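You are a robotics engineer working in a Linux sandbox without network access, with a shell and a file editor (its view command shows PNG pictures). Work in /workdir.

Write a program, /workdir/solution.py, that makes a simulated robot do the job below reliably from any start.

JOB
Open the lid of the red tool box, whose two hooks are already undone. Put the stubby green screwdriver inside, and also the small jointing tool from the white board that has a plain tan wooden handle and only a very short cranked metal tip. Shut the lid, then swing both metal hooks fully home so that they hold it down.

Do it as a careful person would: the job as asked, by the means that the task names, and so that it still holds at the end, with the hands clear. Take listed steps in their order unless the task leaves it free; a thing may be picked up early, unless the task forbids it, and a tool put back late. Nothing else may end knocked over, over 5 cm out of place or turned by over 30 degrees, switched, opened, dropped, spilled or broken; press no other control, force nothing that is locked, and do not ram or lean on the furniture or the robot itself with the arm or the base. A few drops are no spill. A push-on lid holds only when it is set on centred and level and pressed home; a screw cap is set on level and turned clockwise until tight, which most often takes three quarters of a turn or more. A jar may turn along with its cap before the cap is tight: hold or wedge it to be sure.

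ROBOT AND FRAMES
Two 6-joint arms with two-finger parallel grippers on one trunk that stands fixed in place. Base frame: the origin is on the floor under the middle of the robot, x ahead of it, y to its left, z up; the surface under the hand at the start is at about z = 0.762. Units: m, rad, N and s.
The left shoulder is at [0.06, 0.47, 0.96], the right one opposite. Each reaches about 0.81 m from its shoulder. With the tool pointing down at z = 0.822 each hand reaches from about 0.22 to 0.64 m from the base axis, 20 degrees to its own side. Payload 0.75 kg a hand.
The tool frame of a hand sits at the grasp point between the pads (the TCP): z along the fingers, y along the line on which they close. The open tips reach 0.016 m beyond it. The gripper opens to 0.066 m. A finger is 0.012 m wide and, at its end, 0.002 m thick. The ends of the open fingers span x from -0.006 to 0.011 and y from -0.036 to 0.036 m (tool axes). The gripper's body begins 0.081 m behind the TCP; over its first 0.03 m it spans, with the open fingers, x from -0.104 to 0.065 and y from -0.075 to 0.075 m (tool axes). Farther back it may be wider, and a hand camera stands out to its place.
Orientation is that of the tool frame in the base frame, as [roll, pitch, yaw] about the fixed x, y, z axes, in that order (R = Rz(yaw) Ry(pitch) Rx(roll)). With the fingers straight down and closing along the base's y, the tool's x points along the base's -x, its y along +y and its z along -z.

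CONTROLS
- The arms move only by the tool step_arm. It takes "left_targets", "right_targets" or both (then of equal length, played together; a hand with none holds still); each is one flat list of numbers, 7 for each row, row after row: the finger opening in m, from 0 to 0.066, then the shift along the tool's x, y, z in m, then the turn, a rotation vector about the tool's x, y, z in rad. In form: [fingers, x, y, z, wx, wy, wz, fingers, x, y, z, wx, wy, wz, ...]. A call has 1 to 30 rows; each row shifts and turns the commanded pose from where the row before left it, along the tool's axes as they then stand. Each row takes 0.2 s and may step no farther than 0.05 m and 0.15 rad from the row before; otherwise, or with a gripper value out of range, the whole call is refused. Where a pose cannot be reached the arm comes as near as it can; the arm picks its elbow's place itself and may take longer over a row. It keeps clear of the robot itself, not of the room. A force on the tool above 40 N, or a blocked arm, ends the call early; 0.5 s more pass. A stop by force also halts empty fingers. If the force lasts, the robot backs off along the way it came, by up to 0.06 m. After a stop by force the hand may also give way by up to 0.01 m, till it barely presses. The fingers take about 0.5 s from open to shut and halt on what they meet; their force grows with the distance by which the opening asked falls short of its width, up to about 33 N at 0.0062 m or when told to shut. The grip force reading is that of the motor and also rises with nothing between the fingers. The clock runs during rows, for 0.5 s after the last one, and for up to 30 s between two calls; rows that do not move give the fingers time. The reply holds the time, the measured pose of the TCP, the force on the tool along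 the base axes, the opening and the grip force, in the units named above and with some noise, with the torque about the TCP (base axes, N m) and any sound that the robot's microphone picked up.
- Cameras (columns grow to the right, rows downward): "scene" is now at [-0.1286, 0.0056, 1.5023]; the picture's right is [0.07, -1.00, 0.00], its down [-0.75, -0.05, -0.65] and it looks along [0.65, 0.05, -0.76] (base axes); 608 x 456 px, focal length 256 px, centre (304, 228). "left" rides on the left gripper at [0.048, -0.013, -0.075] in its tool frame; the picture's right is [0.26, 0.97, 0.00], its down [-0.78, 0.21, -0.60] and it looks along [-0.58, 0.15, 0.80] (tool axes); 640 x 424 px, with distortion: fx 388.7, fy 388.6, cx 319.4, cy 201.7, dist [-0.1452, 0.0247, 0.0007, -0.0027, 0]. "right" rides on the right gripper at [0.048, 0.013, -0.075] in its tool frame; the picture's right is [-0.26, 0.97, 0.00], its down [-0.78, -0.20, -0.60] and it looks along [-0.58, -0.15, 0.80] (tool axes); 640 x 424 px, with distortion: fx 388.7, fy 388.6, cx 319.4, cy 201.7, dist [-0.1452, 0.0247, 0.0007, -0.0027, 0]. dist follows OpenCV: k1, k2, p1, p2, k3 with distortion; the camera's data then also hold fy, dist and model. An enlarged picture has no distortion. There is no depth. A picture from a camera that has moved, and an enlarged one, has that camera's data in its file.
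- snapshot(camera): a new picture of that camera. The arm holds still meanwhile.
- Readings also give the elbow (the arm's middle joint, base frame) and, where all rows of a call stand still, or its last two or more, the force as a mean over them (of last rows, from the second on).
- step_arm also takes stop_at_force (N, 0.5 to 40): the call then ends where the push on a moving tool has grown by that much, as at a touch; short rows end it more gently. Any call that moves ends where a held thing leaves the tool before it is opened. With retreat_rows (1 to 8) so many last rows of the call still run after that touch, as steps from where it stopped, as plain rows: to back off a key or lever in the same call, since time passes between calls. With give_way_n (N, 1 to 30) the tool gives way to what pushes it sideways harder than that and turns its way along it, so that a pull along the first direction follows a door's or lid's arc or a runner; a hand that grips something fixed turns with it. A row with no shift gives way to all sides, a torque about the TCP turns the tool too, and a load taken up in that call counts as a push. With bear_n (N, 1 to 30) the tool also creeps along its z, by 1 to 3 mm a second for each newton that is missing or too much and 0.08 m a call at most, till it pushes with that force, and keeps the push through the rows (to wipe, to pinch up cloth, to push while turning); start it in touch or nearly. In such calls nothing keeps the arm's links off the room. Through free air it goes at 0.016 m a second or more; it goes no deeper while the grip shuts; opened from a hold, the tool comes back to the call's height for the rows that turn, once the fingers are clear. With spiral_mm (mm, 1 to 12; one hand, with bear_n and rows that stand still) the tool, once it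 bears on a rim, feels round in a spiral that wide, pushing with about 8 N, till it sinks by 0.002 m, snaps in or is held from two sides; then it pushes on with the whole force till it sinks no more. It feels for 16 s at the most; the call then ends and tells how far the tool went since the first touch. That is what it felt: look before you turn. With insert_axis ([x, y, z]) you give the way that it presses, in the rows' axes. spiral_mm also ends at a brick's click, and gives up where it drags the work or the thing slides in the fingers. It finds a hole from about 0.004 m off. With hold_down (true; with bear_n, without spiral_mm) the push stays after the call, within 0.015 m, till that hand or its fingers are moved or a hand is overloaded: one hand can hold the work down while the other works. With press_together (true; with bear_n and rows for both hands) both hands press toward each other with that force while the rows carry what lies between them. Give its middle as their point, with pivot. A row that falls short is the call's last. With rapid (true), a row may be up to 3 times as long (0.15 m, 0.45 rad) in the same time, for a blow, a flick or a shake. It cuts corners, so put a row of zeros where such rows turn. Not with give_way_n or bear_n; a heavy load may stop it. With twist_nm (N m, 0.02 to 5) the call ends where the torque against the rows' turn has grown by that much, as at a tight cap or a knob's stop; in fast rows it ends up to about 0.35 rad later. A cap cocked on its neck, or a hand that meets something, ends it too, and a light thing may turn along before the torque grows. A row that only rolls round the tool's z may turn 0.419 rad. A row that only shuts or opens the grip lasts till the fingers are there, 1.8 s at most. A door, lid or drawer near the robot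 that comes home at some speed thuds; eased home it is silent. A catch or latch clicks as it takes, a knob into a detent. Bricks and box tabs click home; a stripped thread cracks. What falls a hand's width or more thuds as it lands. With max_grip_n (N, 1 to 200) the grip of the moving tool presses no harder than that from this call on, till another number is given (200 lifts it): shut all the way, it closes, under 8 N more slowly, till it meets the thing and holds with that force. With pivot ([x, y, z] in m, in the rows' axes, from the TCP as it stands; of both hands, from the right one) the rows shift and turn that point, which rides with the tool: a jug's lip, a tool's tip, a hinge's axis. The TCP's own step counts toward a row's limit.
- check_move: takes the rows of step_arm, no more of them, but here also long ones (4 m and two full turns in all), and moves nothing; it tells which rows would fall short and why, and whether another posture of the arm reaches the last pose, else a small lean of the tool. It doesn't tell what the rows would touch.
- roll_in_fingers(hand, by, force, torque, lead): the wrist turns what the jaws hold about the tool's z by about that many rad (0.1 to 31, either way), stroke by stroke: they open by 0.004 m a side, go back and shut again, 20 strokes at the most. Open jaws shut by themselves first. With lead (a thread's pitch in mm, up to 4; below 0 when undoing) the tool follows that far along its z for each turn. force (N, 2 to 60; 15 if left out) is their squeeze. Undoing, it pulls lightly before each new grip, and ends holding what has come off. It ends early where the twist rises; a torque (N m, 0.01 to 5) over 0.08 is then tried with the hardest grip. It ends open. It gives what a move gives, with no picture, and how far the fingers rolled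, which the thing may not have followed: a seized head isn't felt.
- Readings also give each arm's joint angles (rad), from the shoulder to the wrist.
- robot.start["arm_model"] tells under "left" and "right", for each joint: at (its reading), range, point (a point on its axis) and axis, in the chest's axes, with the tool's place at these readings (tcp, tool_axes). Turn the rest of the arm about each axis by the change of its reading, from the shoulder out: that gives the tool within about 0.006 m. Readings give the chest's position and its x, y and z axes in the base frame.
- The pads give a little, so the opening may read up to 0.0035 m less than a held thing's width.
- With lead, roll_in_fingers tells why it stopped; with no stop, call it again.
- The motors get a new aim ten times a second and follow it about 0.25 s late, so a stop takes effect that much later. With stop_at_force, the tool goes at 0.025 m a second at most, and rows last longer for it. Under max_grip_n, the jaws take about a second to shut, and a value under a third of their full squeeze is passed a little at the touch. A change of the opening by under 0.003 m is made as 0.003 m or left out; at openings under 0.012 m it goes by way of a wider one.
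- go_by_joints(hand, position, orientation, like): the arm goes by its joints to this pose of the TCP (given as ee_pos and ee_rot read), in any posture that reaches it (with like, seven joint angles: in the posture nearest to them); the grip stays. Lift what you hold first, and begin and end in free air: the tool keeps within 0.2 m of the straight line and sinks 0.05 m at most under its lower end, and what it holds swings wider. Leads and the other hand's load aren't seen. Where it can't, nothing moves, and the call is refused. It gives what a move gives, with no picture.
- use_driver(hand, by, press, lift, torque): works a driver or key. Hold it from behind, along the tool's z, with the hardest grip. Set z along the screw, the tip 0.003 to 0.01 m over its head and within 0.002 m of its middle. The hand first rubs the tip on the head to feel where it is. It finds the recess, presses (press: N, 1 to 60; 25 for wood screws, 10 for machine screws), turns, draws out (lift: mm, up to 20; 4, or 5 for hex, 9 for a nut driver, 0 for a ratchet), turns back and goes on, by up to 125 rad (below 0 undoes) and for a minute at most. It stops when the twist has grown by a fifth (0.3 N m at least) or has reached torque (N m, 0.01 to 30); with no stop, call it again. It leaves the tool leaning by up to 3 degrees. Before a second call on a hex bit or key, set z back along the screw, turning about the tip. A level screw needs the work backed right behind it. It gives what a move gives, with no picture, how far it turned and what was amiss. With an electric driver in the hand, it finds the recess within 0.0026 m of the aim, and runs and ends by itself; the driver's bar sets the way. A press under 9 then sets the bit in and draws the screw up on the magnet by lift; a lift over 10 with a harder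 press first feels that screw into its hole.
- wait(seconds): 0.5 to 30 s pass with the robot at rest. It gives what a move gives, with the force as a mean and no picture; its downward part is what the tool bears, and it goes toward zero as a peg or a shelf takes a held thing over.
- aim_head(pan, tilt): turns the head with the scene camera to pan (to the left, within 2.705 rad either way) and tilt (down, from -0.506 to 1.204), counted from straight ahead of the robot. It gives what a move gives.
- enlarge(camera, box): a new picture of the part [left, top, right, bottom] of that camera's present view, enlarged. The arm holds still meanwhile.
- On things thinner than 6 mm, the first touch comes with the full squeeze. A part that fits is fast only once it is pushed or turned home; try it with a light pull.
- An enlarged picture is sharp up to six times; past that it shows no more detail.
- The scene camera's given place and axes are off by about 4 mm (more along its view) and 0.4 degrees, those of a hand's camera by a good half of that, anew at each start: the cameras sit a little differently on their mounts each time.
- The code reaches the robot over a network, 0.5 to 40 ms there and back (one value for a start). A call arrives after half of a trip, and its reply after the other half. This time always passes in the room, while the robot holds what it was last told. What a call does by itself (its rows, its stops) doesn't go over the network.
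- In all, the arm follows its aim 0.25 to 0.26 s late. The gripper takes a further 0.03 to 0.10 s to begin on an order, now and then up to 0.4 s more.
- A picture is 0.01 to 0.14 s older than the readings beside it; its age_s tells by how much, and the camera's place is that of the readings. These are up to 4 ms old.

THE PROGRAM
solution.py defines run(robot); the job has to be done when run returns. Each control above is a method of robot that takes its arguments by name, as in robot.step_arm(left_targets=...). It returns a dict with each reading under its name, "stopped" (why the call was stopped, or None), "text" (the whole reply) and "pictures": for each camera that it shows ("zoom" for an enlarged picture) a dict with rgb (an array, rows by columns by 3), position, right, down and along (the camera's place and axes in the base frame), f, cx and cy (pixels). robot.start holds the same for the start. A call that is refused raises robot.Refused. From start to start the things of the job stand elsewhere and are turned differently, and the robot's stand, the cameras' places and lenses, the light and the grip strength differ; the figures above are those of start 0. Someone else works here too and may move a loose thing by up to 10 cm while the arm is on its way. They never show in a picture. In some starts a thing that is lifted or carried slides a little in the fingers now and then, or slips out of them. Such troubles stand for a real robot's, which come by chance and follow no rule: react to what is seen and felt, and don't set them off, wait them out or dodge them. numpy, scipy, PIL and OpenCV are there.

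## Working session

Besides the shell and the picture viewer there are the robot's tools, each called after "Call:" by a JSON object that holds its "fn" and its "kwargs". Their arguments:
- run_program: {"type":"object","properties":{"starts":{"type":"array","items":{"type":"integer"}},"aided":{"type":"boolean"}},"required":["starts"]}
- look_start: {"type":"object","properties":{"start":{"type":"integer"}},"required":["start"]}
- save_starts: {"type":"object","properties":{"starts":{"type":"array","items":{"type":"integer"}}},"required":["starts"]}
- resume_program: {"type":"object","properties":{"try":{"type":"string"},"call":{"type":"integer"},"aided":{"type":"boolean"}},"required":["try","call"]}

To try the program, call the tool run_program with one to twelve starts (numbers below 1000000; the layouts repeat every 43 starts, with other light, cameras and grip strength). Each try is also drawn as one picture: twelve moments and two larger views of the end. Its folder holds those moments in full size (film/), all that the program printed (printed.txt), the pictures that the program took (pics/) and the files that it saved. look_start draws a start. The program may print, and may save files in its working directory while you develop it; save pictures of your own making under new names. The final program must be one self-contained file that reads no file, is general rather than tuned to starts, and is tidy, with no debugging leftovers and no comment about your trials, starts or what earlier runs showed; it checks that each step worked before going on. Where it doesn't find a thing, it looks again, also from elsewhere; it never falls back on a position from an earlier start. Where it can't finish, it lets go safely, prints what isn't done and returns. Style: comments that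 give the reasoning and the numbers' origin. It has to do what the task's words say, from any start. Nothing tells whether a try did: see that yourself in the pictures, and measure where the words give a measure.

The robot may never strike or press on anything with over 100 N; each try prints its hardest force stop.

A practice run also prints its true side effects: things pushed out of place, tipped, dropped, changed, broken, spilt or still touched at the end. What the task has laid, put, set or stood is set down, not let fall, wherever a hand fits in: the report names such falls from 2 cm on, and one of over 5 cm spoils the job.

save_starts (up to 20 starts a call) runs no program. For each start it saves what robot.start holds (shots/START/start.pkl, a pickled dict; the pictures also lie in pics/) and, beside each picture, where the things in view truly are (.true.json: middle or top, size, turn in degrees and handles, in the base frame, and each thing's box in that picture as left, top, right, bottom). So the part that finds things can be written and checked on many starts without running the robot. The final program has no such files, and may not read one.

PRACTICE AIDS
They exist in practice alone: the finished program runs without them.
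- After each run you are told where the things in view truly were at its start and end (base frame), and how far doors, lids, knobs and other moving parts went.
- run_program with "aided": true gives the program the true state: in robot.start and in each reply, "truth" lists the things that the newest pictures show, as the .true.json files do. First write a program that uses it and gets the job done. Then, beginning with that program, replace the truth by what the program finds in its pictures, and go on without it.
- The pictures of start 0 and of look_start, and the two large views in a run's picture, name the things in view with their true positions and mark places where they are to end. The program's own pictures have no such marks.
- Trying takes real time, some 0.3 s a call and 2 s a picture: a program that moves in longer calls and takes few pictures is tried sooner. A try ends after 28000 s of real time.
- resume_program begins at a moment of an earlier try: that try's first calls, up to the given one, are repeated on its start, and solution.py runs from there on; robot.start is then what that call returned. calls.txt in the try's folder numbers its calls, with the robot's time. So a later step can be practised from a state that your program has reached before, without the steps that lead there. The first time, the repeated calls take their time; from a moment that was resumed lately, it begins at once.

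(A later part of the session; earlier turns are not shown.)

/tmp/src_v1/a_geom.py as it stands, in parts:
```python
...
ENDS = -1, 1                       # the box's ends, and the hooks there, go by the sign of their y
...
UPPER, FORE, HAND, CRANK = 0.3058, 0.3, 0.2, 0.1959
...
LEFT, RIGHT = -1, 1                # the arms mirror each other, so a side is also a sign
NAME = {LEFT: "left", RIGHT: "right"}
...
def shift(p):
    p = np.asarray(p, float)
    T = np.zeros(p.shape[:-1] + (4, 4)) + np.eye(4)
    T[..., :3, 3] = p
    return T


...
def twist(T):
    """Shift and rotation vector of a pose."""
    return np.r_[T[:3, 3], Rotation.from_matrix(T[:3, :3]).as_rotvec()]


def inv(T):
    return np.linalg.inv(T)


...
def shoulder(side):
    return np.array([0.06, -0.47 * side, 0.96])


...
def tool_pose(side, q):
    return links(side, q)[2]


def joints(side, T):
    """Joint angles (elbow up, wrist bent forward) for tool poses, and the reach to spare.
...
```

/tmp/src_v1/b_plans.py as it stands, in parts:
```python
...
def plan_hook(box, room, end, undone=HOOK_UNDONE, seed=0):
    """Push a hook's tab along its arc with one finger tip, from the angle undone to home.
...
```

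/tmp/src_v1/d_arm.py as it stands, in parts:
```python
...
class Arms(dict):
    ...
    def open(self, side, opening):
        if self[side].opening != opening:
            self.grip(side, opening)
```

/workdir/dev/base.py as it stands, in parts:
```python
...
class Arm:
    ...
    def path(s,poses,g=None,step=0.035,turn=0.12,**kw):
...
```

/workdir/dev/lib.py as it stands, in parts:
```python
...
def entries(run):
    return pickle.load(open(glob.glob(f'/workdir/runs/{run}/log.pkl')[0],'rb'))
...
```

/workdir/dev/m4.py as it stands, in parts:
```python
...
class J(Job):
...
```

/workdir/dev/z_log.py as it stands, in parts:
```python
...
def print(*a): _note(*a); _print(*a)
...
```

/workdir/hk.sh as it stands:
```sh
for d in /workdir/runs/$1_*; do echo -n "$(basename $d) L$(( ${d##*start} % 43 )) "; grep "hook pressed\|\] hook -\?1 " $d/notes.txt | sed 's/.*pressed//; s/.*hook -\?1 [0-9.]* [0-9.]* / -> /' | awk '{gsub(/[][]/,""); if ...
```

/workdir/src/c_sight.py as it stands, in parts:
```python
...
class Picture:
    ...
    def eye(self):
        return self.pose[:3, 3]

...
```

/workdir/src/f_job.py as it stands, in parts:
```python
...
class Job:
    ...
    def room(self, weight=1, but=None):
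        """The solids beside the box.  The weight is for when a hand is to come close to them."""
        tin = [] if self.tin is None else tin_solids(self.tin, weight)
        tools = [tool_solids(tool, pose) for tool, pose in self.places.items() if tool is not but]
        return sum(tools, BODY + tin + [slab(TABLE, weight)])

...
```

```bash
cd /workdir; grep -n "room\|> shut_hook" runs/048_start479/notes.txt | head -12; sed -n '/> shut_hook/,$p' runs/048_start479/notes.txt | cut -c1-150; grep shut_hook runs/048_start479/trace.txt; sed -n '/> shut_hook/,$p' runs/048_start479/notes.txt >/dev/null; tail -32 runs/048_start479/calls.txt | cut -c1-150
```

```text
38:[57] room 5 -5 [-22.  16. -12.]
51:[86] room 5 2 False
81:[118] room 4 2 False
110:[151] room 3 2 False
120:[179] > shut_hook -1
[179] > shut_hook -1
[183]   learn 1 True 0 box [ 0.394 -0.218] 24.7 (array([ 6.2, -1.6]), 'lid', -0.0)
[184] force 34
[185] force 31
[185]   settle 1 1.4
[188] force 30
[188] hook pressed [ 1.054 -0.323 -1.817]
[189] > check_hook -1
[192]   learn 1 True 0 box [ 0.397 -0.216] 25.2 (array([9.4, 0.2]), 'lid', -0.0)
[192] hook -1 0.29 0.2 -4
[192] > survey
[194] STOPPED stopped in row 2 (right hand): the force on the tool passed its limit at 40 N (the readings are from after the stop); the commanded pose
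[194] force 33
[194] Trying again, as stopped in row 2 (right hand): the force on the tool passed its limit at 40 N (the readings are from after the stop); the comma
[194] > survey
[195] TEXT right hand would fall short: row 3, 5, 6, 7, 8, 9, 10, 11, 12, 13, 14, 15, 16, 17, 18, 19, 20, 21, 22, 23, 25, 26 (row 3: joint 3 at its en
[196] TEXT right hand would fall short: row 3, 5, 6, 7, 8, 9, 10, 11, 12, 13, 14, 15, 16, 17, 18, 19, 20, 21, 22, 23, 25, 26 (row 3: joint 3 at its en
[197] TEXT right hand would fall short: row 4, 6, 8, 9, 10, 11, 12, 13, 14, 15, 16, 17, 18, 19, 20, 21, 22, 24, 25 (row 4: joint 3 at its end (1 is at
[198] TEXT right hand would fall short: row 3, 5, 6, 8, 9, 10, 11, 12, 13, 14, 15, 16, 17, 18, 19, 20, 22, 23, 28, 29 (row 3: joint 3 at its end (1 is
[199] TEXT right hand would fall short: row 2, 3, 4, 5, 6, 7, 8, 9, 10, 11, 12, 13, 14, 15, 16, 17, 18, 20, 21, 22, 23, 24, 25, 29 (row 2: joint 3 at 
[200] TEXT right hand would fall short: row 3, 5, 6, 7, 8, 9, 10, 11, 12, 13, 14, 15, 16, 17, 18, 19, 20, 21, 22, 23, 25 (row 3: joint 3 at its end (1
[201] TEXT right hand would fall short: row 3, 5, 6, 7, 8, 9, 10, 11, 12, 13, 14, 15, 16, 17, 18, 19, 20, 21, 22, 25 (row 3: joint 3 at its end (1 is 
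[203] STOPPED stopped in row 3 (right hand): the force on the tool passed its limit at 40 N (the readings are from after the stop); the commanded pose
[203] Trying again, as stopped in row 3 (right hand): the force on the tool passed its limit at 40 N (the readings are from after the stop); the comma
[203] > survey
[205] STOPPED stopped in row 4 (right hand): the force on the tool passed its limit at 40 N (the readings are from after the stop); the commanded pose
[205] Trying again, as stopped in row 4 (right hand): the force on the tool passed its limit at 40 N (the readings are from after the stop); the comma
[205] > survey
[207] STOPPED stopped in row 4 (right hand): the force on the tool passed its limit at 40 N (the readings are from after the stop); the commanded pose
[207] Trying again, as stopped in row 4 (right hand): the force on the tool passed its limit at 40 N (the readings are from after the stop); the comma
[209] STOPPED stopped in row 1 (right hand): the force on the tool passed its limit at 40 N (the readings are from after the stop); the commanded pose
[209] Not done: swing the hooks home
[209] cpu 200
180 shut_hook 1 r [ 271.5 -543.6 1159.2] box [ 388 -216  822] 115.0 lid -0.0 F 6 [52.6, 52.4]
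182 shut_hook 29 r [ 573.1 -337.2  948.3] box [ 388 -216  822] 115.0 lid -0.0 F 28 [52.6, 52.4]
184 shut_hook 4 r [ 567.7 -325.1  919.8] box [ 388 -216  822] 115.0 lid -0.0 F 34 [52.6, 52.4]
185 shut_hook 5 r [ 558.6 -306.9  894.4] box [ 388 -216  822] 115.0 lid -0.0 F 31 [52.6, 52.4]
186 shut_hook 7 r [ 549.3 -284.5  938. ] box [ 388 -216  822] 115.0 lid -0.0 F 26 [18.2, 52.4]
187 shut_hook 3 r [ 546.6 -275.4  945. ] box [ 388 -216  822] 115.0 lid -0.0 F 29 [5.8, 52.4]
188 shut_hook 3 r [ 545.  -270.9  945.6] box [ 388 -216  822] 115.0 lid -0.0 F 30 [-0.0, 52.4]
189 shut_hook 11 r [ 566.9 -319.3 1006. ] box [ 388 -216  822] 115.0 lid -0.0 F 4 [0.0, 52.5]
178 402.3 s enlarge
179 408.3 s enlarge
180 411.3 s step_arm
181 411.3 s check_move
182 417.7 s step_arm
183 417.7 s snapshot
184 419.6 s step_arm
185 421.2 s step_arm
186 423.1 s step_arm
187 424.4 s step_arm
188 425.6 s step_arm
189 428.3 s step_arm
190 428.4 s check_move
191 430.8 s step_arm
192 430.8 s snapshot
193 431.5 s check_move
194 432.3 s step_arm
195 432.4 s check_move
196 432.4 s check_move
197 432.4 s check_move
198 432.5 s check_move
199 432.5 s check_move
200 432.6 s check_move
201 432.6 s check_move
202 433.1 s check_move
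203 434.2 s step_arm
204 434.2 s check_move
205 435.5 s step_arm
206 435.6 s check_move
207 436.8 s step_arm
208 436.8 s check_move
209 437.4 s step_arm
```

View /workdir/runs/048_start479/film.png

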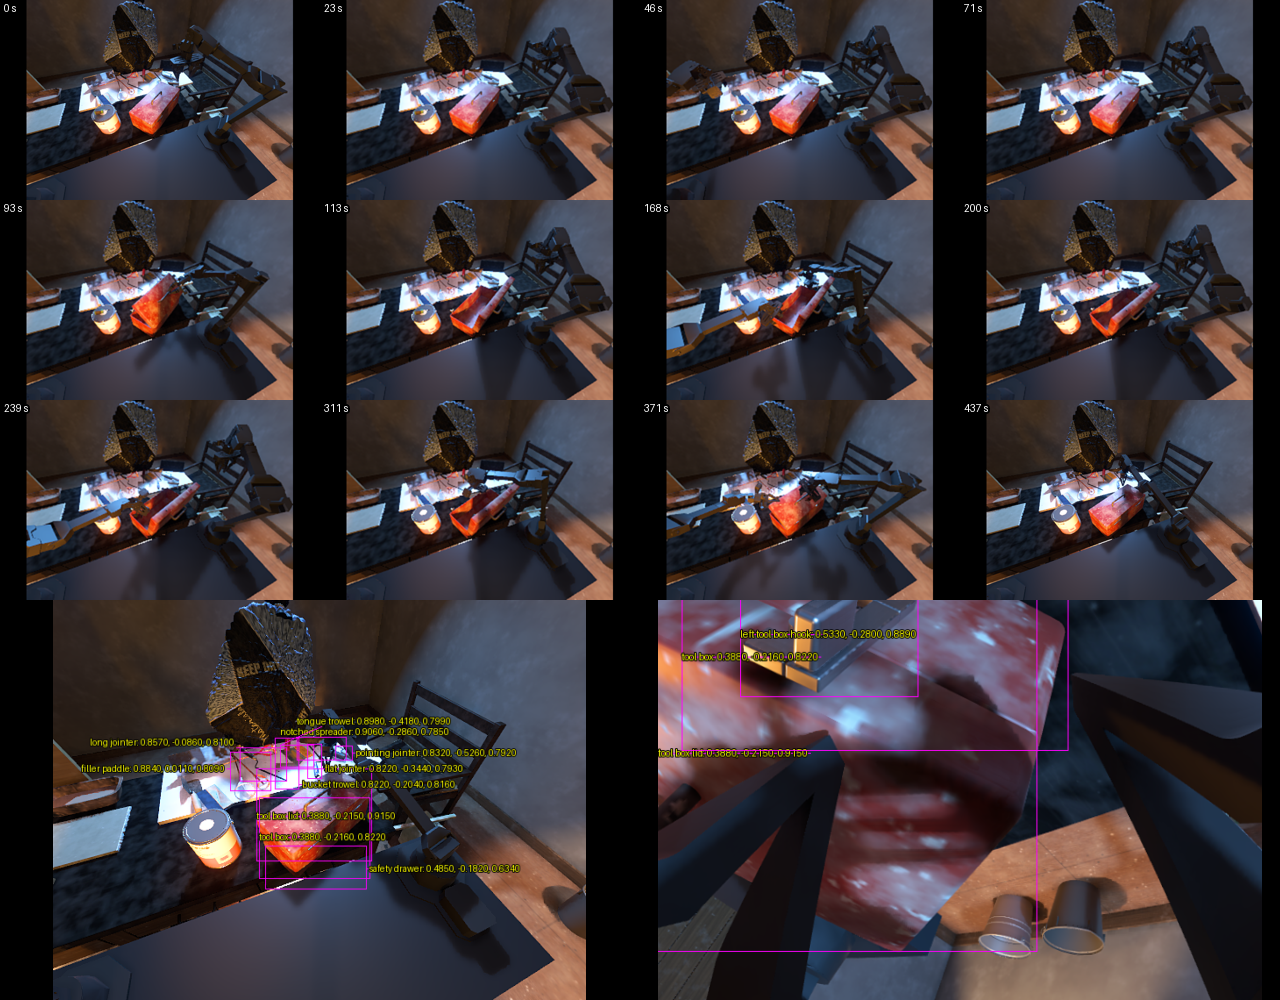

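```bash
cd /workdir/dev; cat > e5.py <<'EOF'
from lib import *
E=entries('048_start479')
for e in E[-3:]:
    print(e['call'],e['what'],e['camera'],e['motors'],e['hands'][1][0][:3,3] if 1 in e['hands'] else '')
    if e['camera']:
        q=e['motors'];T=tool_pose(e['camera'],q)
        Jm=np.array([twist(inv(T)@tool_pose(e['camera'],q+1e-5*np.eye(6)[i]))/1e-5 for i in range(6)]).T
        print(np.linalg.svd(Jm)[1], np.linalg.svd(np.linalg.inv(Jm).T[:3])[1])
EOF
OMP_NUM_THREADS=1 python e5.py; grep -n "^def joints" -B22 -A48 ../src/a_geom.py; grep -n "^def merits" -A32 ../src/*.py; grep -n "^def plan_view" -A32 ../src/b_plans.py;  grep -n "^def plan_travels" -A62 ../src/b_plans.py
```

```text
179 survey 0 None [ 0.279 -0.549  1.158]
183 shut_hook 1 [0.062 0.861 0.694 0.547 1.816 2.8  ] [ 0.58  -0.338  0.944]
[1.796 1.476 1.004 0.405 0.375 0.06 ] [16.438  2.557  2.421]
192 check_hook 1 [0.304 0.907 0.337 0.198 1.739 2.772] [ 0.616 -0.257  0.999]
[1.823 1.526 0.958 0.414 0.376 0.017] [57.552  2.506  2.342]
171-    """Frame of the hook at the box's +y or -y end: z along its arm, x out of the face."""
172-    return shift([HALF_W, end * HOOK_Y, HOOK_Z]) @ turn(0, -end * np.asarray(angle))
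173-
174-
175-# ---------------------------------------------------------------- the arms' kinematics
176-def shoulder(side):
177-    return np.array([0.06, -0.47 * side, 0.96])
178-
179-
180-def links(side, q):
181-    """Poses of the elbow, the wrist and the tool for joint angles (..., 6)."""
182-    q = np.moveaxis(np.asarray(q, float), -1, 0)
183-    elbow = shift(shoulder(side)) @ turn(2, side * q[0]) @ turn(1, q[1] + CRANK) @ slide(2, UPPER)
184-    wrist = elbow @ turn(1, q[2] - CRANK) @ slide(2, FORE)
185-    tool = wrist @ turn(2, side * q[3]) @ turn(1, q[4]) @ turn(2, side * q[5]) @ slide(2, HAND)
186-    return elbow, wrist, tool
187-
188-
189-def tool_pose(side, q):
190-    return links(side, q)[2]
191-
192-
193:def joints(side, T):
194-    """Joint angles (elbow up, wrist bent forward) for tool poses, and the reach to spare.
195-
196-    The reach to spare is in metres; what the joints have left to their limits is counted
197-    in at 0.12 m a radian.  Below zero a pose is not used: a stretched arm reads its own
198-    friction as a large force, a straight wrist turns wildly, and within 0.17 m of the
199-    shoulder's upright axis the hand may meet the arm's own base.
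200-    """
201-    v = T[..., :3, 3] - HAND * T[..., :3, 2] - shoulder(side)
202-    far = np.linalg.norm(v, axis=-1)
203-    d = np.clip(far, 0.05, UPPER + FORE - 1e-6)
204-    heading = np.arctan2(v[..., 1], v[..., 0])
205-    lean = (np.arctan2(np.hypot(v[..., 0], v[..., 1]), v[..., 2])
206-            - np.arccos((UPPER ** 2 + d ** 2 - FORE ** 2) / (2 * UPPER * d)))
207-    bend = np.arccos((d ** 2 - UPPER ** 2 - FORE ** 2) / (2 * UPPER * FORE))
208-    M = turn(1, -lean - bend) @ turn(2, -heading) @ T
209-    q = np.stack([side * heading, lean - CRANK, bend + CRANK,
210-                  side * np.arctan2(M[..., 1, 2], M[..., 0, 2]),
211-                  np.arccos(np.clip(M[..., 2, 2], -1, 1)),
212-                  side * np.arctan2(M[..., 2, 1], -M[..., 2, 0])], -1)
213-    room = np.minimum(q - [-1.5, -1.3, -1, -2.3, 0.2, -2.93], [2.3, 1.17, 2.85, 2.3, 2.1, 2.93] - q)
214-    out = np.linalg.norm(T[..., :2, 3] - shoulder(side)[:2], axis=-1)
215-    return q, np.min([0.587 - far, out - 0.17, 0.12 * room.min(-1)], 0)
216-
217-
218-# ---------------------------------------------------------------- keeping clear
219-def finger_size(z):
220-    """Thickness and x span of a finger at tool z: a pyramid, as the pictures show it."""
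221-    back = np.minimum(0.016 - z, 0.058)
222-    return 0.002 + 0.46 * back, -0.003 - 0.32 * back, 0.009 + 0.36 * back
223-
224-
225-def hand_balls(opening):
226-    """The gripper as balls (x, y, z, radius), the body's with 4 mm to spare."""
227-    balls = []
228-    for z in (0.015, 0.009, 0.001, -0.009, -0.021, -0.035, -0.05, -0.068):
229-        thick, x0, x1 = finger_size(z)
230-        r = thick / 2
231-        balls += [(x, s * (opening / 2 + r), z, r)
232-                  for x in np.linspace(x0 + 0.8 * r, x1 - 0.8 * r, 3) for s in (-1, 1)]
233-    balls += [(x, y, -0.097, 0.021)                                   # the rail
234-              for x in (-0.026, 0, 0.026) for y in np.linspace(-0.064, 0.064, 7)]
235-    balls += [(0.05, y, -0.08, 0.02) for y in (-0.012, 0.012)]        # the hand camera
236-    balls += [(x, y, z, 0.022)                                        # the bracket opposite
237-              for x, z in ((-0.05, -0.115), (-0.07, -0.115), (-0.092, -0.1))
238-              for y in (-0.01, 0.01)]
239-    balls += [(0, 0, z, 0.043) for z in (-0.14, -0.17, -0.2)]         # the wrist
240-    return np.array(balls)
241-
../src/a_geom.py:351:def merits(side, paths, openings, scenes):
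../src/a_geom.py-352-    """As in best_plans, but for every path, and falling steeply where the gap closes."""
../src/a_geom.py-353-    q, spare = joints(side, paths)
../src/a_geom.py-354-    gap = np.min([clearance(*arm_balls(side, q[:, step], openings[step]), scenes[step])
../src/a_geom.py-355-                  for step in range(len(scenes))], 0)
../src/a_geom.py-356-    spare = spare.min(1) - np.maximum(np.abs(np.diff(q, axis=1)).max((1, 2)) - 1, 0)
../src/a_geom.py-357-    return (np.minimum(np.minimum(gap, 0.012), 3 * gap - 0.006)
../src/a_geom.py-358-            + np.minimum(np.minimum(spare, 0.03) / 3, spare))
../src/a_geom.py-359-
../src/a_geom.py-360-
../src/a_geom.py-361-def best_plans(paths, cost, openings, scenes, sides=(LEFT, RIGHT), load=None, count=1):
../src/a_geom.py-362-    """The best of many tool paths (n, steps, 4, 4), for any of the arms named.
../src/a_geom.py-363-
../src/a_geom.py-364-    openings and scenes hold the finger opening and the solids for each step.  A path's merit
../src/a_geom.py-365-    is in metres: its narrowest gap, counted up to 12 mm, and a third of its reach to spare,
../src/a_geom.py-366-    counted up to 30 mm, less its cost.  Paths are checked in the order of the merit that they
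../src/a_geom.py-367-    could have at best, so most never need it.
../src/a_geom.py-368-    """
../src/a_geom.py-369-    plans = []
../src/a_geom.py-370-    for side in sides:
../src/a_geom.py-371-        q, spare = joints(side, paths)
../src/a_geom.py-372-        spare = spare.min(1)
../src/a_geom.py-373-        smooth = np.abs(np.diff(q, axis=1)).max((1, 2), initial=0) < 1.0
../src/a_geom.py-374-        base = np.minimum(np.minimum(spare, 0.03) / 3, spare) - cost
../src/a_geom.py-375-        order = np.argsort(-base)
../src/a_geom.py-376-        order = order[(smooth & (spare > -0.01))[order]]
../src/a_geom.py-377-        for first in range(0, len(order), 100):
../src/a_geom.py-378-            bar = plans[-1].merit if len(plans) == count else -1
../src/a_geom.py-379-            batch = order[first:first + 100]
../src/a_geom.py-380-            gap = np.full(len(batch), 0.012)
../src/a_geom.py-381-            if base[batch[0]] + gap[0] <= bar:
../src/a_geom.py-382-                break
../src/a_geom.py-383-            for step in range(len(scenes)):
247:def plan_view(target, distance, wish, side, mount, near, solids):
248-    """Put a hand's camera so that it sees the target, if possible along the direction wished.
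249-
250-    mount is the camera's pose on the hand; near are joint angles not to stray far from.
251-    """
252-    heading, tilt, roll, farther = grid(degrees(0, 340, 20), degrees(5, 65, 10),
253-                                        degrees(0, 340, 20), (1, 1.25))
254-    camera = (shift(target) @ turn(2, heading) @ turn(1, np.pi - tilt) @ turn(2, roll)
255-              @ slide(2, -distance * farther))
256-    sight = camera[:, :3, 2]
257-    hand = camera @ turn(0, 0.15) @ inv(mount)     # low in the picture the fingers are wider apart
258-    cost = (0.05 * (1 - sight @ unit(wish)) + 0.01 * (farther - 1)
259-            + 0.001 * ((joints(side, hand)[0] - near) ** 2).sum(1))
260-    cost += hidden(np.asarray(target) + 0.02 * Z, camera[:, :3, 3], solids) * 0.05
261-    padded = [(into, half + 0.015, weight) for into, half, weight in solids]
262-    return best_plan(hand[:, None], cost, [OPEN], [padded], [side])
263-
264-
265-def explore(start, goal, free):
266-    """Yields the corners of winding ways between two postures; free tells which legs are clear.
267-
268-    A tree of short legs grows at random from each end, until a straight leg joins the two.
269-    Corners that prove needless are left out.
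270-    """
271-    def legs(first, last, steps):
272-        return np.linspace(first, last, steps, axis=-2)
273-
274-    random, trees = np.random.default_rng(0), ([[start]], [[goal]])
275-    for _ in range(60):
276-        for tree in trees:
277-            tips = np.array([branch[-1] for branch in tree])
278-            aims = random.normal(tree[0][0], 0.8, (80, 6))
279-            nearest = np.linalg.norm(aims[:, None] - tips, axis=2).argmin(1)
293:def plan_travels(side, start, goal, opening, solids, load=None):
294-    """Yields the joint angles along free ways between two postures, the short ones first.
295-
296-    The straight way competes with detours over two corners: above its ends, or at random and
297-    mostly upward.  A way keeps 25 mm clear, or else 10 mm, and less near an end that is itself
298-    closer to something.  A load is carried low and not beyond its way's ends, where the bench
299-    may end too.
300-    """
301-    def tips(q):
302-        return tool_pose(side, q)[..., :3, 3]
303-
304-    def spare(q):
305-        same, reach = joints(side, tool_pose(side, q))
306-        return np.where(np.abs(same - q).max(-1) < 1e-4, reach, -1).min(-1)
307-
308-    def gaps(q):
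309-        """The gaps from the arm, and from each ball of its load, to each solid."""
310-        arm = arm_balls(side, q, opening)
311-        found = [clearance(*arm, [solid])[..., None] for solid in solids]
312-        if load is not None:
313-            centres = place(tool_pose(side, q), load[:, :3])[..., None, :]
314-            found += [clearance(centres, load[:, 3:], [solid]) for solid in solids]
315-        return np.concatenate(found, -1)
316-
317-    def free(ways, margin):
318-        far = np.linalg.norm(tips(ways)[..., None, :] - ends, axis=-1, keepdims=True)
319-        wanted = np.minimum((at_ends - 0.002 + 6 * margin * far).min(-2), margin)
320-        return (gaps(ways) > wanted).all((-2, -1)) & (spare(ways) > least)
321-
322-    ends, at_ends = tips([start, goal]), gaps([start, goal])
323-    least = min(spare([start, goal]), 0) - 0.005
324-    random, count = np.random.default_rng(0), 2000
325-    shares = np.c_[random.choice([0, 0.3], count), random.choice([0.7, 1], count)][..., None]
326-    detours = random.normal([0, -0.5, 0.1, 0, 0, 0], [0.4, 0.4, 0.5, 0.5, 0.4, 0.3], (count, 2, 6))
327-    detours *= np.linspace(0, 1, count)[:, None, None]
328-    heights = np.array(grid(*[np.linspace(0, 0.25, 6)] * 2)).T
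329-    corners = np.r_[start + shares * (goal - start) + detours,
330-                    joints(side, slide(2, heights) @ tool_pose(side, [start, goal]))[0]]
331-    usable = spare(corners) > 0
332-    usable[0] = True
333-    corners = np.array([[start, *pair, goal] for pair in corners[usable]])
334-    ways = interp1d(range(4), corners, axis=1)(np.linspace(0, 3, 145))
335-    coarse = ways[:, ::8]
336-    track = tips(coarse)
337-    cost = (np.linalg.norm(np.diff(track, axis=1), axis=2).sum(1)
338-            + 0.2 * np.linalg.norm(np.diff(corners, axis=1), axis=2).sum(1))
339-    if load is not None:
340-        cost += np.abs(track - np.clip(track, ends.min(0), ends.max(0))).max(1) @ [3, 20, 3]
341-    batches = np.array_split(np.argsort(cost), 1 + len(cost) // 20)
342-    for margin, batch in itertools.product((0.025, 0.01), batches):
343-        yield from (way for way in ways[batch[free(coarse[batch], margin)]] if free(way, margin))
344-    for margin in (0.01, 0.005):
345-        for corners in explore(start, goal, partial(free, margin=margin)):
346-            yield interp1d(np.linspace(0, 1, len(corners)), corners, axis=0)(np.linspace(0, 1, 145))
```

```bash
cd /workdir; grep -n "^UPPER\|^CRANK\|UPPER, \|CRANK =" src/a_geom.py; cd dev; cat > e6.py <<'EOF'
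from lib import *
for q in ([0.062,0.861,0.694,0.547,1.816,2.8],[0.304,0.907,0.337,0.198,1.739,2.772]):
    q=np.array(q);T=tool_pose(1,q);print(joints(1,T)[1], 0.587-np.linalg.norm(T[:3,3]-HAND*T[:3,2]-shoulder(1)))
for b in (0.1,0.15,0.2,0.25,0.3,0.35,0.4,0.5,0.6):
    far=np.sqrt(UPPER**2+FORE**2+2*UPPER*FORE*np.cos(b));print(b,round(b+CRANK,3),round(0.587-far,4))
EOF
OMP_NUM_THREADS=1 python e6.py; sed -n '/^def best_plans/,$p' ../src/a_geom.py; grep -h "right hand would" ../runs/048_start479/notes.txt | head -1; cat ../mk.sh
```

```text
59:UPPER, FORE, HAND, CRANK = 0.3058, 0.3, 0.2, 0.1959
-0.00011100416532539015 -0.00011100416532539015
-0.017293138603873492 -0.017293138603873492
0.1 0.296 -0.018
0.15 0.346 -0.0171
0.2 0.396 -0.0158
0.25 0.446 -0.0141
0.3 0.496 -0.012
0.35 0.546 -0.0095
0.4 0.596 -0.0067
0.5 0.696 0.0
0.6 0.796 0.0083
def best_plans(paths, cost, openings, scenes, sides=(LEFT, RIGHT), load=None, count=1):
    """The best of many tool paths (n, steps, 4, 4), for any of the arms named.

    openings and scenes hold the finger opening and the solids for each step.  A path's merit
    is in metres: its narrowest gap, counted up to 12 mm, and a third of its reach to spare,
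    counted up to 30 mm, less its cost.  Paths are checked in the order of the merit that they
    could have at best, so most never need it.
    """
    plans = []
    for side in sides:
        q, spare = joints(side, paths)
        spare = spare.min(1)
        smooth = np.abs(np.diff(q, axis=1)).max((1, 2), initial=0) < 1.0
        base = np.minimum(np.minimum(spare, 0.03) / 3, spare) - cost
        order = np.argsort(-base)
        order = order[(smooth & (spare > -0.01))[order]]
        for first in range(0, len(order), 100):
            bar = plans[-1].merit if len(plans) == count else -1
            batch = order[first:first + 100]
            gap = np.full(len(batch), 0.012)
            if base[batch[0]] + gap[0] <= bar:
                break
            for step in range(len(scenes)):
                balls = arm_balls(side, q[batch, step], openings[step], load)
                gap = np.minimum(gap, clearance(*balls, scenes[step]))
                alive = (gap > 0.001) & (gap + base[batch] > bar)
                batch, gap = batch[alive], gap[alive]
            plans += [Plan(g + base[i], side, openings[0], paths[i]) for i, g in zip(batch, gap)]
            plans = sorted(plans, key=lambda plan: -plan.merit)[:count]
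    return plans


def best_plan(*args, **named):
    return next(iter(best_plans(*args, **named)), None)


def merit(plan):
    return plan.merit if plan else -1


def chain(*parts):
    """Joins poses (n, 4, 4) and paths (n, steps, 4, 4) into paths."""
    return np.concatenate([p if p.ndim == 4 else p[:, None] for p in parts], 1)
[195] TEXT right hand would fall short: row 3, 5, 6, 7, 8, 9, 10, 11, 12, 13, 14, 15, 16, 17, 18, 19, 20, 21, 22, 23, 25, 26 (row 3: joint 3 at its end (1 is at the shoulder); short by 0.009 m and 0.035 rad; ano
#!/bin/bash
# with extras: the development build; without: the final one, without its notes
if [ $# -gt 0 ]; then cat src/[a-y]_*.py "$@" > solution.py
else cat src/[a-y]_*.py | grep -v '^ *note(' > solution.py; fi
wc -l solution.py
```

```bash
cd /workdir/dev; cat > e7.py <<'EOF'
from lib import *
rows=[]
for d in sorted(glob.glob('/workdir/runs/04[3478]_*')):
    if not os.path.exists(d+'/log.pkl'): continue
    E=pickle.load(open(d+'/log.pkl','rb'))
    for e in E:
        if e['camera']:
            T=tool_pose(e['camera'],e['motors']);sp=0.587-np.linalg.norm(T[:3,3]-HAND*T[:3,2]-shoulder(e['camera']))
            if sp<0.002: rows.append((round(sp*1000,1),os.path.basename(d),int(d.split('start')[1])%43,e['call'],e['what'],e['camera']))
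rows.sort()
print(len(rows))
for r in rows[:45]: print(*r)
EOF
OMP_NUM_THREADS=1 python e7.py
```

```text
4
-17.3 048_start479 6 192 check_hook 1
-2.2 048_start436 6 179 shut_hook 1
-0.1 048_start479 6 183 shut_hook 1
1.4 044_start383 39 163 shut_hook 1
```

```bash
cd /workdir; cat > dev/x_fold.py <<'EOF'


def run(robot):
    np.set_printoptions(precision=3, suppress=True)
    def state(r):
        T = shift(r["right_ee_pos"]); T[:3, :3] = Rotation.from_euler("xyz", r["right_ee_rot"]).as_matrix()
        q, sp = joints(RIGHT, T); print('  q', q, 'spare', round(sp, 4), 'F', np.round(r["right_force"]), r["stopped"] and r["stopped"][:60]); return T, q
    T, q = state(robot.wait(seconds=0.5))
    # fold the elbow in one quick row
    goal = tool_pose(RIGHT, q + [0, -0.3, 0.5, 0, 0, 0])
    print((goal - T)[:3, 3])
    row = twist(inv(T) @ goal)
    r = robot.step_arm(right_targets=[float(v) for v in [0.066, *row]], rapid=True)
    state(r); print(r["text"][:300])
EOF
./mk.sh dev/x_fold.py
```

```text
2149 solution.py
```

Call:
{"fn": "resume_program", "kwargs": {"try": "048_start479", "call": 192}}

```text
start 479: the program ran to its end; ended at 433 s after 2 calls; force stops 2, the hardest at 40 N; side effects: none; picture: runs/049_start479/film.png
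truly, at the start (base frame, m): tool box lid middle [0.415, -0.211, 0.915], turned to -0.0 degrees (shut 0.0, open 105.0); stubby screwdriver middle [0.43, 0.16, 0.939], turned -90.0 degrees; tool box middle [0.415, -0.211, 0.822], turned 127.0 degrees; short jointer middle [0.724, -0.483, 0.792], turned 67.0 degrees; lid middle [0.43, 0.16, 0.921], turned -90.0 degrees
truly, at the end (base frame, m): tool box lid middle [0.388, -0.215, 0.915], turned to -0.0 degrees (shut 0.0, open 105.0); stubby screwdriver middle [0.351, -0.15, 0.782], turned 135.0 degrees; tool box middle [0.388, -0.216, 0.822], turned 115.0 degrees; right tool box hook middle [0.423, -0.042, 0.868], turned to 52.5 degrees (shut 0.0, open 80.0); left tool box hook middle [0.533, -0.28, 0.889], turned to 0.0 degrees (shut 0.0, open 80.0); tan rag middle [0.613, -0.264, 0.765], its own corners [[0.638, -0.172, 0.768], [0.559, -0.294, 0.763], [0.64, -0.352, 0.767], [0.56, -0.232, 0.763]], 62% lying open; bucket trowel middle [0.822, -0.204, 0.816], turned 161.0 degrees; flat jointer middle [0.822, -0.344, 0.793], turned 6.0 degrees; safety drawer middle [0.485, -0.182, 0.634], slid to 0.0 (shut 0.0, open 0.33); notched spreader middle [0.906, -0.286, 0.785], turned 107.0 degrees; filler paddle middle [0.884, 0.011, 0.809], turned -160.0 degrees; long jointer middle [0.857, -0.086, 0.81], turned -142.0 degrees; tongue trowel middle [0.898, -0.418, 0.799], turned 60.0 degrees; mortar paddle middle [0.861, 0.041, 0.804], turned -176.0 degrees; paint paddle middle [0.943, 0.035, 0.802], turned -84.0 degrees
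truly, parts that move: tool box lid turns from 0 (shut) to 105 (open) degrees: -0 at the start, -0 to 105 on the way, -0 at the end; safety drawer slides from 0 (shut) to 330 (open) mm: 0 at the start, 0 to 0 on the way, 0 at the end; fixings drawer slides from 0 (shut) to 330 (open) mm: 0 at the start, 0 to 0 on the way, 0 at the end; right tool box hook turns from 0 (shut) to 80 (open) degrees: 52.5 at the start, 52.5 to 52.5 on the way, 52.5 at the end; left tool box hook turns from 0 (shut) to 80 (open) degrees: 0 at the start, 0 to 0 on the way, 0 at the end
  q [0.304 0.954 0.286 0.197 1.782 2.782] spare -0.0182 F [29.  8. 13.] stopped (right hand): the force on the tool passed its limit
[-0.071 -0.022  0.018]
  q [0.304 1.008 0.229 0.199 1.853 2.796] spare -0.0187 F [29.  9. 16.] stopped in row 1 (right hand): the force on the tool passed 
clock: 432.9
left_ee_pos: [0.2745, 0.5533, 1.1627]
left_ee_rot: [3.108, -0.009, -3.115]
left_force: [-1.7, -0.7, -0.9]
left_torque: [-0.12, 0.07, -0.01]
left_grip_width: 0.0658
left_grasp_force: 0.0
left_joint angles: [-0.34, -0.37, 0.0, 1.597, -0.037, 1.911, -0.328]
left_elbow: [0.01, 0.4519, 1.260
```

```bash
cd /workdir; cat > dev/x_fold.py <<'EOF'


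def run(robot):
    np.set_printoptions(precision=3, suppress=True)
    def state(r):
        T = shift(r["right_ee_pos"]); T[:3, :3] = Rotation.from_euler("xyz", r["right_ee_rot"]).as_matrix()
        q, sp = joints(RIGHT, T); print('  q', q, 'spare', round(sp, 4), 'F', np.round(r["right_force"]), np.round(r["right_joint angles"], 2), r["stopped"] and r["stopped"][:60]); return T, q
    T, q = state(robot.start)
    goal = tool_pose(RIGHT, q + [0, -0.45, 0.6, 0, 0, 0])
    print((goal - T)[:3, 3])
    for _ in range(2):
        try:
            r = robot.go_by_joints(hand="right", position=goal[:3, 3].tolist(), orientation=Rotation.from_matrix(goal[:3, :3]).as_euler("xyz").tolist())
            state(r)
        except robot.Refused as e: print('refused', e)
EOF
./mk.sh dev/x_fold.py
```

```text
2150 solution.py
```

Call:
{"fn": "resume_program", "kwargs": {"try": "048_start479", "call": 194}}

```text
start 479: the program ran to its end; ended at 434 s after 2 calls; force stops 2, the hardest at 40 N; side effects: none; picture: runs/050_start479/film.png
truly, at the start (base frame, m): tool box lid middle [0.415, -0.211, 0.915], turned to -0.0 degrees (shut 0.0, open 105.0); stubby screwdriver middle [0.43, 0.16, 0.939], turned -90.0 degrees; tool box middle [0.415, -0.211, 0.822], turned 127.0 degrees; short jointer middle [0.724, -0.483, 0.792], turned 67.0 degrees; lid middle [0.43, 0.16, 0.921], turned -90.0 degrees
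truly, at the end (base frame, m): tool box lid middle [0.388, -0.215, 0.915], turned to -0.0 degrees (shut 0.0, open 105.0); tool box middle [0.388, -0.216, 0.822], turned 115.0 degrees; right tool box hook middle [0.423, -0.042, 0.868], turned to 52.5 degrees (shut 0.0, open 80.0); left tool box hook middle [0.533, -0.28, 0.889], turned to 0.0 degrees (shut 0.0, open 80.0); flat jointer middle [0.822, -0.344, 0.793], turned 6.0 degrees; bucket trowel middle [0.822, -0.204, 0.816], turned 161.0 degrees; safety drawer middle [0.485, -0.182, 0.634], slid to 0.0 (shut 0.0, open 0.33); notched spreader middle [0.906, -0.286, 0.785], turned 107.0 degrees; filler paddle middle [0.884, 0.011, 0.809], turned -160.0 degrees; long jointer middle [0.857, -0.086, 0.81], turned -142.0 degrees; tongue trowel middle [0.898, -0.418, 0.799], turned 60.0 degrees
truly, parts that move: tool box lid turns from 0 (shut) to 105 (open) degrees: -0 at the start, -0 to -0 on the way, -0 at the end; right tool box hook turns from 0 (shut) to 80 (open) degrees: 52.5 at the start, 52.5 to 52.5 on the way, 52.5 at the end; left tool box hook turns from 0 (shut) to 80 (open) degrees: 0 at the start, 0 to 0 on the way, 0 at the end; safety drawer slides from 0 (shut) to 330 (open) mm: 0 at the start, 0 to 0 on the way, 0 at the end
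  q [0.302 0.958 0.277 0.197 1.796 2.779] spare -0.0183 F [27.  8. 16.] [0.3  1.04 0.   0.1  0.2  1.88 2.8 ] stopped in row 2 (right hand): the force on the tool passed 
[-0.095 -0.03   0.065]
  q [0.302 1.022 0.211 0.197 1.855 2.795] spare -0.0188 F [ 4.  1. -2.] [0.3  1.04 0.   0.16 0.2  1.88 2.8 ] stopped (right hand): the force on the tool passed its limit
  q [0.302 1.048 0.2   0.225 2.155 2.858] spare -0.0189 F [-1.  2.  2.] [0.3  1.05 0.   0.2  0.22 2.15 2.86] stopped (right hand): the arm was blocked; the commanded pos
```

```bash
cd /workdir/dev; cat > e8.py <<'EOF'
from lib import *
from m4 import J
seen=set()
ds=[d for d in sorted(glob.glob('/workdir/runs/04[348]_*')) if int(d.split('start')[1])%43 in (0,1,4,6,10,13,15,20,21,23,25,29,34,35,36,39,40)]
for d in ds[int(sys.argv[1])::2]:
    E=pickle.load(open(d+'/log.pkl','rb'));s=int(d.split('start')[1])%43
    e=[e for e in E if e['what'].startswith('shut_hook')][0]
    j=J(s);j.places={};out=[]
    for end in ENDS:
        P=plan_hook(e['box'],j.room(0.6),end);q,sp=joints(P.side,P.path);T=P.path
        far=0.587-np.linalg.norm(T[:,:3,3]-HAND*T[:,:3,2]-shoulder(P.side),axis=1)
        out.append('%s m%3.0f sp%3.0f far%3.0f'%(NAME[P.side][0],P.merit*1000,sp.min()*1000,far.min()*1000))
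    print(os.path.basename(d),s,*out,sep=' | ',flush=True)
EOF
(OMP_NUM_THREADS=1 python e8.py 0 > /tmp/m0.txt 2>&1 &) ; OMP_NUM_THREADS=1 python e8.py 1 > /tmp/m1.txt 2>&1; sleep 8; cat /tmp/m0.txt /tmp/m1.txt | sort -t'|' -k2 -n; cd ..; sed -n '/> shut_hook/,$p' runs/048_start451/notes.txt | cut -c1-150; grep shut_hook runs/048_start451/trace.txt
```

```text
043_start344 | 0 | r m 19 sp 32 far 32 | l m  2 sp 22 far 22
048_start430 | 0 | r m 20 sp 44 far 44 | l m  8 sp 28 far 28
044_start348 | 4 | r m 20 sp 40 far 40 | l m  4 sp 21 far 21
048_start434 | 4 | r m 20 sp 39 far 39 | l m  5 sp 17 far 17
044_start350 | 6 | r m  2 sp 12 far 12 | l m  4 sp 32 far 32
048_start436 | 6 | r m -6 sp  5 far  5 | l m  2 sp 17 far 17
048_start479 | 6 | r m -4 sp  3 far  3 | l m  3 sp 28 far 28
044_start354 | 10 | r m 20 sp 64 far 65 | l m  7 sp 25 far 25
048_start440 | 10 | r m 20 sp 65 far 68 | l m  5 sp 20 far 20
043_start314 | 13 | r m 13 sp 32 far 32 | l m  6 sp 22 far 22
043_start359 | 15 | r m  4 sp 27 far 27 | l m 20 sp 30 far 30
043_start321 | 20 | r m  2 sp 14 far 14 | l m -2 sp 21 far 21
044_start364 | 20 | r m  5 sp 13 far 13 | l m -4 sp 16 far 16
048_start450 | 20 | r m  5 sp 12 far 13 | l m -4 sp 25 far 25
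048_start493 | 20 | r m  4 sp 16 far 16 | l m -6 sp 13 far 13
044_start365 | 21 | r m 16 sp 26 far 41 | l m -2 sp  1 far  1
048_start451 | 21 | r m 17 sp 30 far 30 | l m -0 sp  1 far  1
044_start367 | 23 | r m 20 sp 73 far109 | l m  5 sp 22 far 22
048_start453 | 23 | r m 20 sp 76 far105 | l m  7 sp 23 far 23
043_start369 | 25 | r m  9 sp 30 far 30 | l m 11 sp 30 far 30
048_start455 | 25 | r m  8 sp 17 far 23 | l m 12 sp 30 far 30
043_start373 | 29 | r m 13 sp 31 far 31 | l m 19 sp 30 far 30
044_start378 | 34 | r m  7 sp 16 far 16 | l m 10 sp 40 far 40
043_start337 | 36 | r m 20 sp 76 far 88 | l m  7 sp 27 far 27
044_start383 | 39 | r m  1 sp 19 far 19 | l m 20 sp 33 far 33
043_start341 | 40 | r m 20 sp 30 far 30 | l m  8 sp 29 far 29
[189] > shut_hook -1
[193]   learn 1 True 0 box [ 0.397 -0.218] 3.4 (array([ 0.1, -1.4]), 'lid', -0.0)
[195]   settle 1 1.5
[198] hook pressed [ 1.537 -1.132 -0.653]
[199] > check_hook -1
[202]   learn 1 True 0 box [ 0.396 -0.218] 3.4 (array([-0.9, -0.9]), 'lid', -0.0)
[202] hook -1 0.54 0.29 0
[202] > survey
[205] tin 0.85356677 [0.375 0.107]
[205] lid [1.16 0.9 ]
[206]   learn 0 True 0 box [ 0.397 -0.218] 3.5 (array([-0.2, -1.5]), 'lid', -0.0)
[206] > shut_hook 1
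[210]   learn -1 True 0 box [ 0.397 -0.219] 3.4 (array([-0. , -1.6]), 'lid', -0.0)
[212] force 30
[212]   settle -1 1.0
[215] force 30
[215] hook pressed [11.28  -0.622  2.469]
[216] > check_hook 1
[219]   learn -1 True 0 box [ 0.396 -0.218] 3.3 (array([ 0. , -0.2]), 'lid', -0.0)
[219] hook 1 0.49 0.31 13
[221] force 30
[222]   learn -1 True 0 box [ 0.396 -0.219] 3.4 (array([ 0.3, -1. ]), 'lid', -0.0)
[222] hook 1 1.11 0.71 14
[224] force 30
[225]   learn -1 True 0 box [ 0.396 -0.219] 3.5 (array([ 0.1, -0.8]), 'lid', -0.0)
[225] hook 1 1.58 1.01 14
[225] Trying again, as a hook is not fully home.
[225] > survey
[229] tin 0.85035515 [0.375 0.107]
[229] lid [1.15 0.91]
[230]   learn 0 True 0 box [ 0.396 -0.22 ] 3.4 (array([ 0.2, -1.7]), 'lid', -0.0)
[230] > shut_hook 1
[233]   learn -1 True 0 box [ 0.396 -0.22 ] 3.4 (array([ 0.2, -1.6]), 'lid', -0.0)
[237]   settle -1 8.2
[240] force 33
[240] hook pressed [ 6.25  -6.438  2.051]
[241] > check_hook 1
[244]   learn -1 True 0 box [ 0.395 -0.219] 3.9 (array([ 2.8, -0.2]), 'lid', -0.0)
[244] hook 1 0.4 0.27 16
[246] force 30
[247]   learn -1 True 0 box [ 0.394 -0.221] 4.0 (array([ 1.9, -1.5]), 'lid', -0.0)
[247] hook 1 0.97 0.67 18
[250]   learn -1 True 0 box [ 0.394 -0.221] 4.0 (array([ 1.9, -1.5]), 'lid', -0.0)
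[250] hook 1 1.37 0.95 18
[250] Trying again, as a hook is not fully home.
[250] > survey
[254] tin 0.8515151 [0.374 0.107]
[254] lid [1.15 0.9 ]
[255]   learn 0 True 0 box [ 0.392 -0.22 ] 4.2 (array([ 0.3, -0.8]), 'lid', -0.0)
[255] > shut_hook 1
[258]   learn -1 True 0 box [ 0.393 -0.22 ] 4.2 (array([ 0.5, -0.9]), 'lid', -0.0)
[262]   settle -1 9.5
[265]   truth short jointer [0.368, -0.091, 0.778] -> [0.375, -0.093, 0.778] 161.0
[265] force 36
[265] hook pressed [ 7.018 -8.734 -7.688]
[266] > check_hook 1
[269]   learn -1 True 0 box [ 0.393 -0.219] 4.2 (array([-0.8,  2.2]), 'lid', -0.0)
[269] hook 1 0.46 0.32 3
[269] > survey
[272] tin 0.8508588 [0.374 0.107]
[272] lid [1.15 0.9 ]
[273]   learn 0 True 0 box [ 0.394 -0.222] 3.5 (array([-0.2, -1.4]), 'lid', -0.0)
[273] Both tools are in the box, the lid is shut and both hooks are home. The box stands 2.7 cm from its place.
[273] cpu 254
190 shut_hook 1 r [ 278.7 -542.2 1159.8] box [ 397 -217  822] 93.0 lid -0.0 F 5 [52.0, 52.0]
192 shut_hook 14 r [ 549.6 -423.   946.1] box [ 397 -217  822] 93.0 lid -0.0 F 24 [52.0, 52.0]
194 shut_hook 4 r [ 547.2 -401.7  929.6] box [ 397 -217  822] 93.0 lid -0.0 F 27 [52.0, 52.0]
195 shut_hook 5 r [ 538.5 -376.5  905.7] box [ 397 -217  822] 93.0 lid -0.0 F 26 [52.0, 52.0]
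196 shut_hook 7 r [ 532.  -345.1  950.1] box [ 397 -217  822] 93.0 lid -0.0 F 8 [15.6, 52.0]
197 shut_hook 3 r [ 531.3 -336.2  954. ] box [ 397 -217  822] 93.0 lid -0.0 F 9 [5.2, 52.0]
198 shut_hook 3 r [ 531.9 -330.6  955.7] box [ 397 -217  822] 93.0 lid -0.0 F 10 [-0.0, 52.1]
199 shut_hook 6 r [ 546.4 -384.2 1006.3] box [ 397 -217  822] 93.0 lid -0.0 F 28 [0.0, 52.1]
207 shut_hook 1 l [ 281.9  548.1 1161.8] box [ 397 -217  822] 93.0 lid -0.0 F 7 [0.0, 52.1]
209 shut_hook 24 l [511.2   3.6 933.9] box [ 397 -217  822] 93.0 lid -0.0 F 25 [0.0, 52.1]
211 shut_hook 4 l [509.8 -18.8 920.1] box [ 397 -217  822] 93.0 lid -0.0 F 28 [0.0, 52.1]
212 shut_hook 5 l [507.  -45.9 899. ] box [ 397 -217  822] 93.0 lid -0.0 F 30 [0.0, 52.1]
213 shut_hook 16 l [501.  -69.3 938.6] box [ 397 -217  822] 93.0 lid -0.0 F 15 [0.0, 14.5]
214 shut_hook 4 l [496.  -78.1 942.5] box [ 397 -217  822] 93.0 lid -0.0 F 30 [0.0, 1.1]
215 shut_hook 6 l [506.8 -82.7 949.2] box [ 396 -218  822] 93.0 lid -0.0 F 30 [0.0, -0.0]
216 shut_hook 6 l [506.8 -15.6 984.8] box [ 396 -218  822] 93.0 lid -0.0 F 27 [0.0, 11.3]
232 shut_hook 24 l [507.5  -1.5 936.1] box [ 396 -218  822] 93.0 lid -0.0 F 24 [0.0, 11.3]
234 shut_hook 4 l [510.  -21.8 919. ] box [ 396 -218  822] 93.0 lid -0.0 F 25 [0.0, 11.3]
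235 shut_hook 5 l [511.2 -50.  906.6] box [ 396 -218  822] 93.0 lid -0.0 F 27 [0.0, 6.2]
236 shut_hook 3 l [511.2 -50.3 906.3] box [ 396 -218  822] 93.0 lid -0.0 F 21 [0.0, 6.7]
237 shut_hook 3 l [511.5 -49.1 905.7] box [ 396 -218  822] 93.0 lid -0.0 F 22 [0.0, 8.0]
238 shut_hook 22 l [490.1 -70.1 911.7] box [ 393 -218  822] 94.0 lid -0.0 F 22 [0.1, 8.0]
239 shut_hook 5 l [497.6 -73.8 942.5] box [ 393 -218  822] 94.0 lid -0.0 F 8 [0.1, 2.6]
240 shut_hook 7 l [500.6 -86.5 946.9] box [ 393 -219  822] 94.0 lid -0.0 F 33 [0.1, -0.0]
241 shut_hook 6 l [499.3 -17.5 977.6] box [ 392 -219  822] 94.0 lid -0.0 F 25 [0.1, 15.8]
257 shut_hook 24 l [502.4   1.5 930.7] box [ 392 -219  822] 94.0 lid -0.0 F 24 [0.1, 15.8]
259 shut_hook 4 l [506.  -20.9 918.7] box [ 392 -219  822] 94.0 lid -0.0 F 19 [0.1, 15.8]
260 shut_hook 5 l [506.9 -49.  906.3] box [ 392 -219  822] 94.0 lid -0.0 F 28 [0.1, 6.9]
261 shut_hook 3 l [506.8 -48.1 905.7] box [ 392 -219  822] 94.0 lid -0.0 F 26 [0.1, 8.1]
262 shut_hook 3 l [506.6 -46.2 905.1] box [ 392 -219  822] 94.0 lid -0.0 F 15 [0.1, 9.5]
263 shut_hook 10 l [495.4 -72.6 910.3] box [ 390 -218  822] 95.0 lid -0.0 F 11 [0.1, 2.7]
264 shut_hook 4 l [493.4 -83.4 935.7] box [ 390 -218  822] 95.0 lid -0.0 F 12 [0.1, 2.5]
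265 shut_hook 5 l [505.5 -94.9 936. ] box [ 394 -221  822] 93.0 lid -0.0 F 36 [0.1, -0.0]
266 shut_hook 6 l [505.  -30.  975.6] box [ 394 -221  822] 93.0 lid -0.0 F 26 [0.1, 0.0]
```

```bash
cd /workdir; for r in 043 044 048; do bash hk.sh $r; done | cut -c1-170; sed -n 1,62p src/a_geom.py | grep -n "HOOK" 
```

```text
043_start314 L13 (1 -0 -2) 1 | (5 -1 0) -4 | 
043_start321 L20 (0 -1 -0) 0 | (0 -9 14) 3 | 
043_start337 L36 (3 4 -1) 0 | (4 4 1) 2 | 
043_start341 L40 (3 0 -1) 0 | (8 2 -0) -1 | 
043_start344 L0 (7 1 -4) 1 | (3 1 -1) 0 | 
043_start359 L15 (2 -1 1) 1 | (3 -5 -1) 4 | 
043_start369 L25 (1 -1 1) 1 | (3 -5 -2) -2 | 
043_start373 L29 (4 -2 1) 0 | (8 -2 2) 1 | 
044_start346 L2 (1 5 -2) 0 | (-1 -6 -2) 1 | 
044_start348 L4 (3 2 1) 1 | (9 3 -1) -3 | 
044_start350 L6 (1 -1 1) 3 | (3 -8 2) -2 | 
044_start352 L8 (-1 5 -1) 0 | (-1 -5 -1) 1 | 
044_start354 L10 (2 3 -0) 0 | (4 -2 -0) 0 | 
044_start361 L17 (-2 3 -1) 1 | (-2 -3 -1) 1 | 
044_start364 L20 (3 -1 2) 0 | (0 -8 13) 1 | 
044_start365 L21 (2 -1 1) 1 | (3 -3 -7) 2 | 
044_start367 L23 (3 2 -1) 1 | (4 -1 -1) 1 | 
044_start375 L31 (-1 4 -1) 1 | (-2 -5 -1) 0 | 
044_start378 L34 (0 -1 0) 0 | (3 -4 -0) -1 | 
044_start383 L39 (-0 -2 -1) 1 | (5 -4 -3) 0 | 
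048_start430 L0 (6 2 -1) 0 | (4 1 2) 0 | 
048_start434 L4 (3 1 -3) 1 | (10 2 -0) 1 | 
048_start436 L6 (1 -1 -1) 1 | (3 -5 -1) -2 | 
048_start440 L10 (4 5 -1) 1 | (4 3 -0) 3 | 
048_start450 L20 (1 -1 0) -1 | (7 -3 4) -1 | 
048_start451 L21 (2 -1 -1) 0 | (11 -1 2) 13 | 14 | 14 | (6 -6 2) 16 | 18 | 18 | (7 -9 -8) 3 | 
048_start453 L23 (4 2 -1) 0 | (6 2 1) 1 | 
048_start455 L25 (0 -1 -0) 1 | (4 -4 -0) -3 | 
048_start479 L6 (1 -0 -2) -4 | 
048_start493 L20 (0 -1 -1) 0 | (7 -4 4) 0 | 
32:HOOK_Y, HOOK_Z = 0.11, 0.092       # the hooks' pivots; a hook stands upright when home
33:HOOK_UNDONE = np.radians(52)       # an undone hook leans outward this far, unless it is knocked
36:HOOK_PARTS = np.array([[(2, -7, -7), (8, 16, 10)], [(2, 6, 10), (8, 16, 52)],
```

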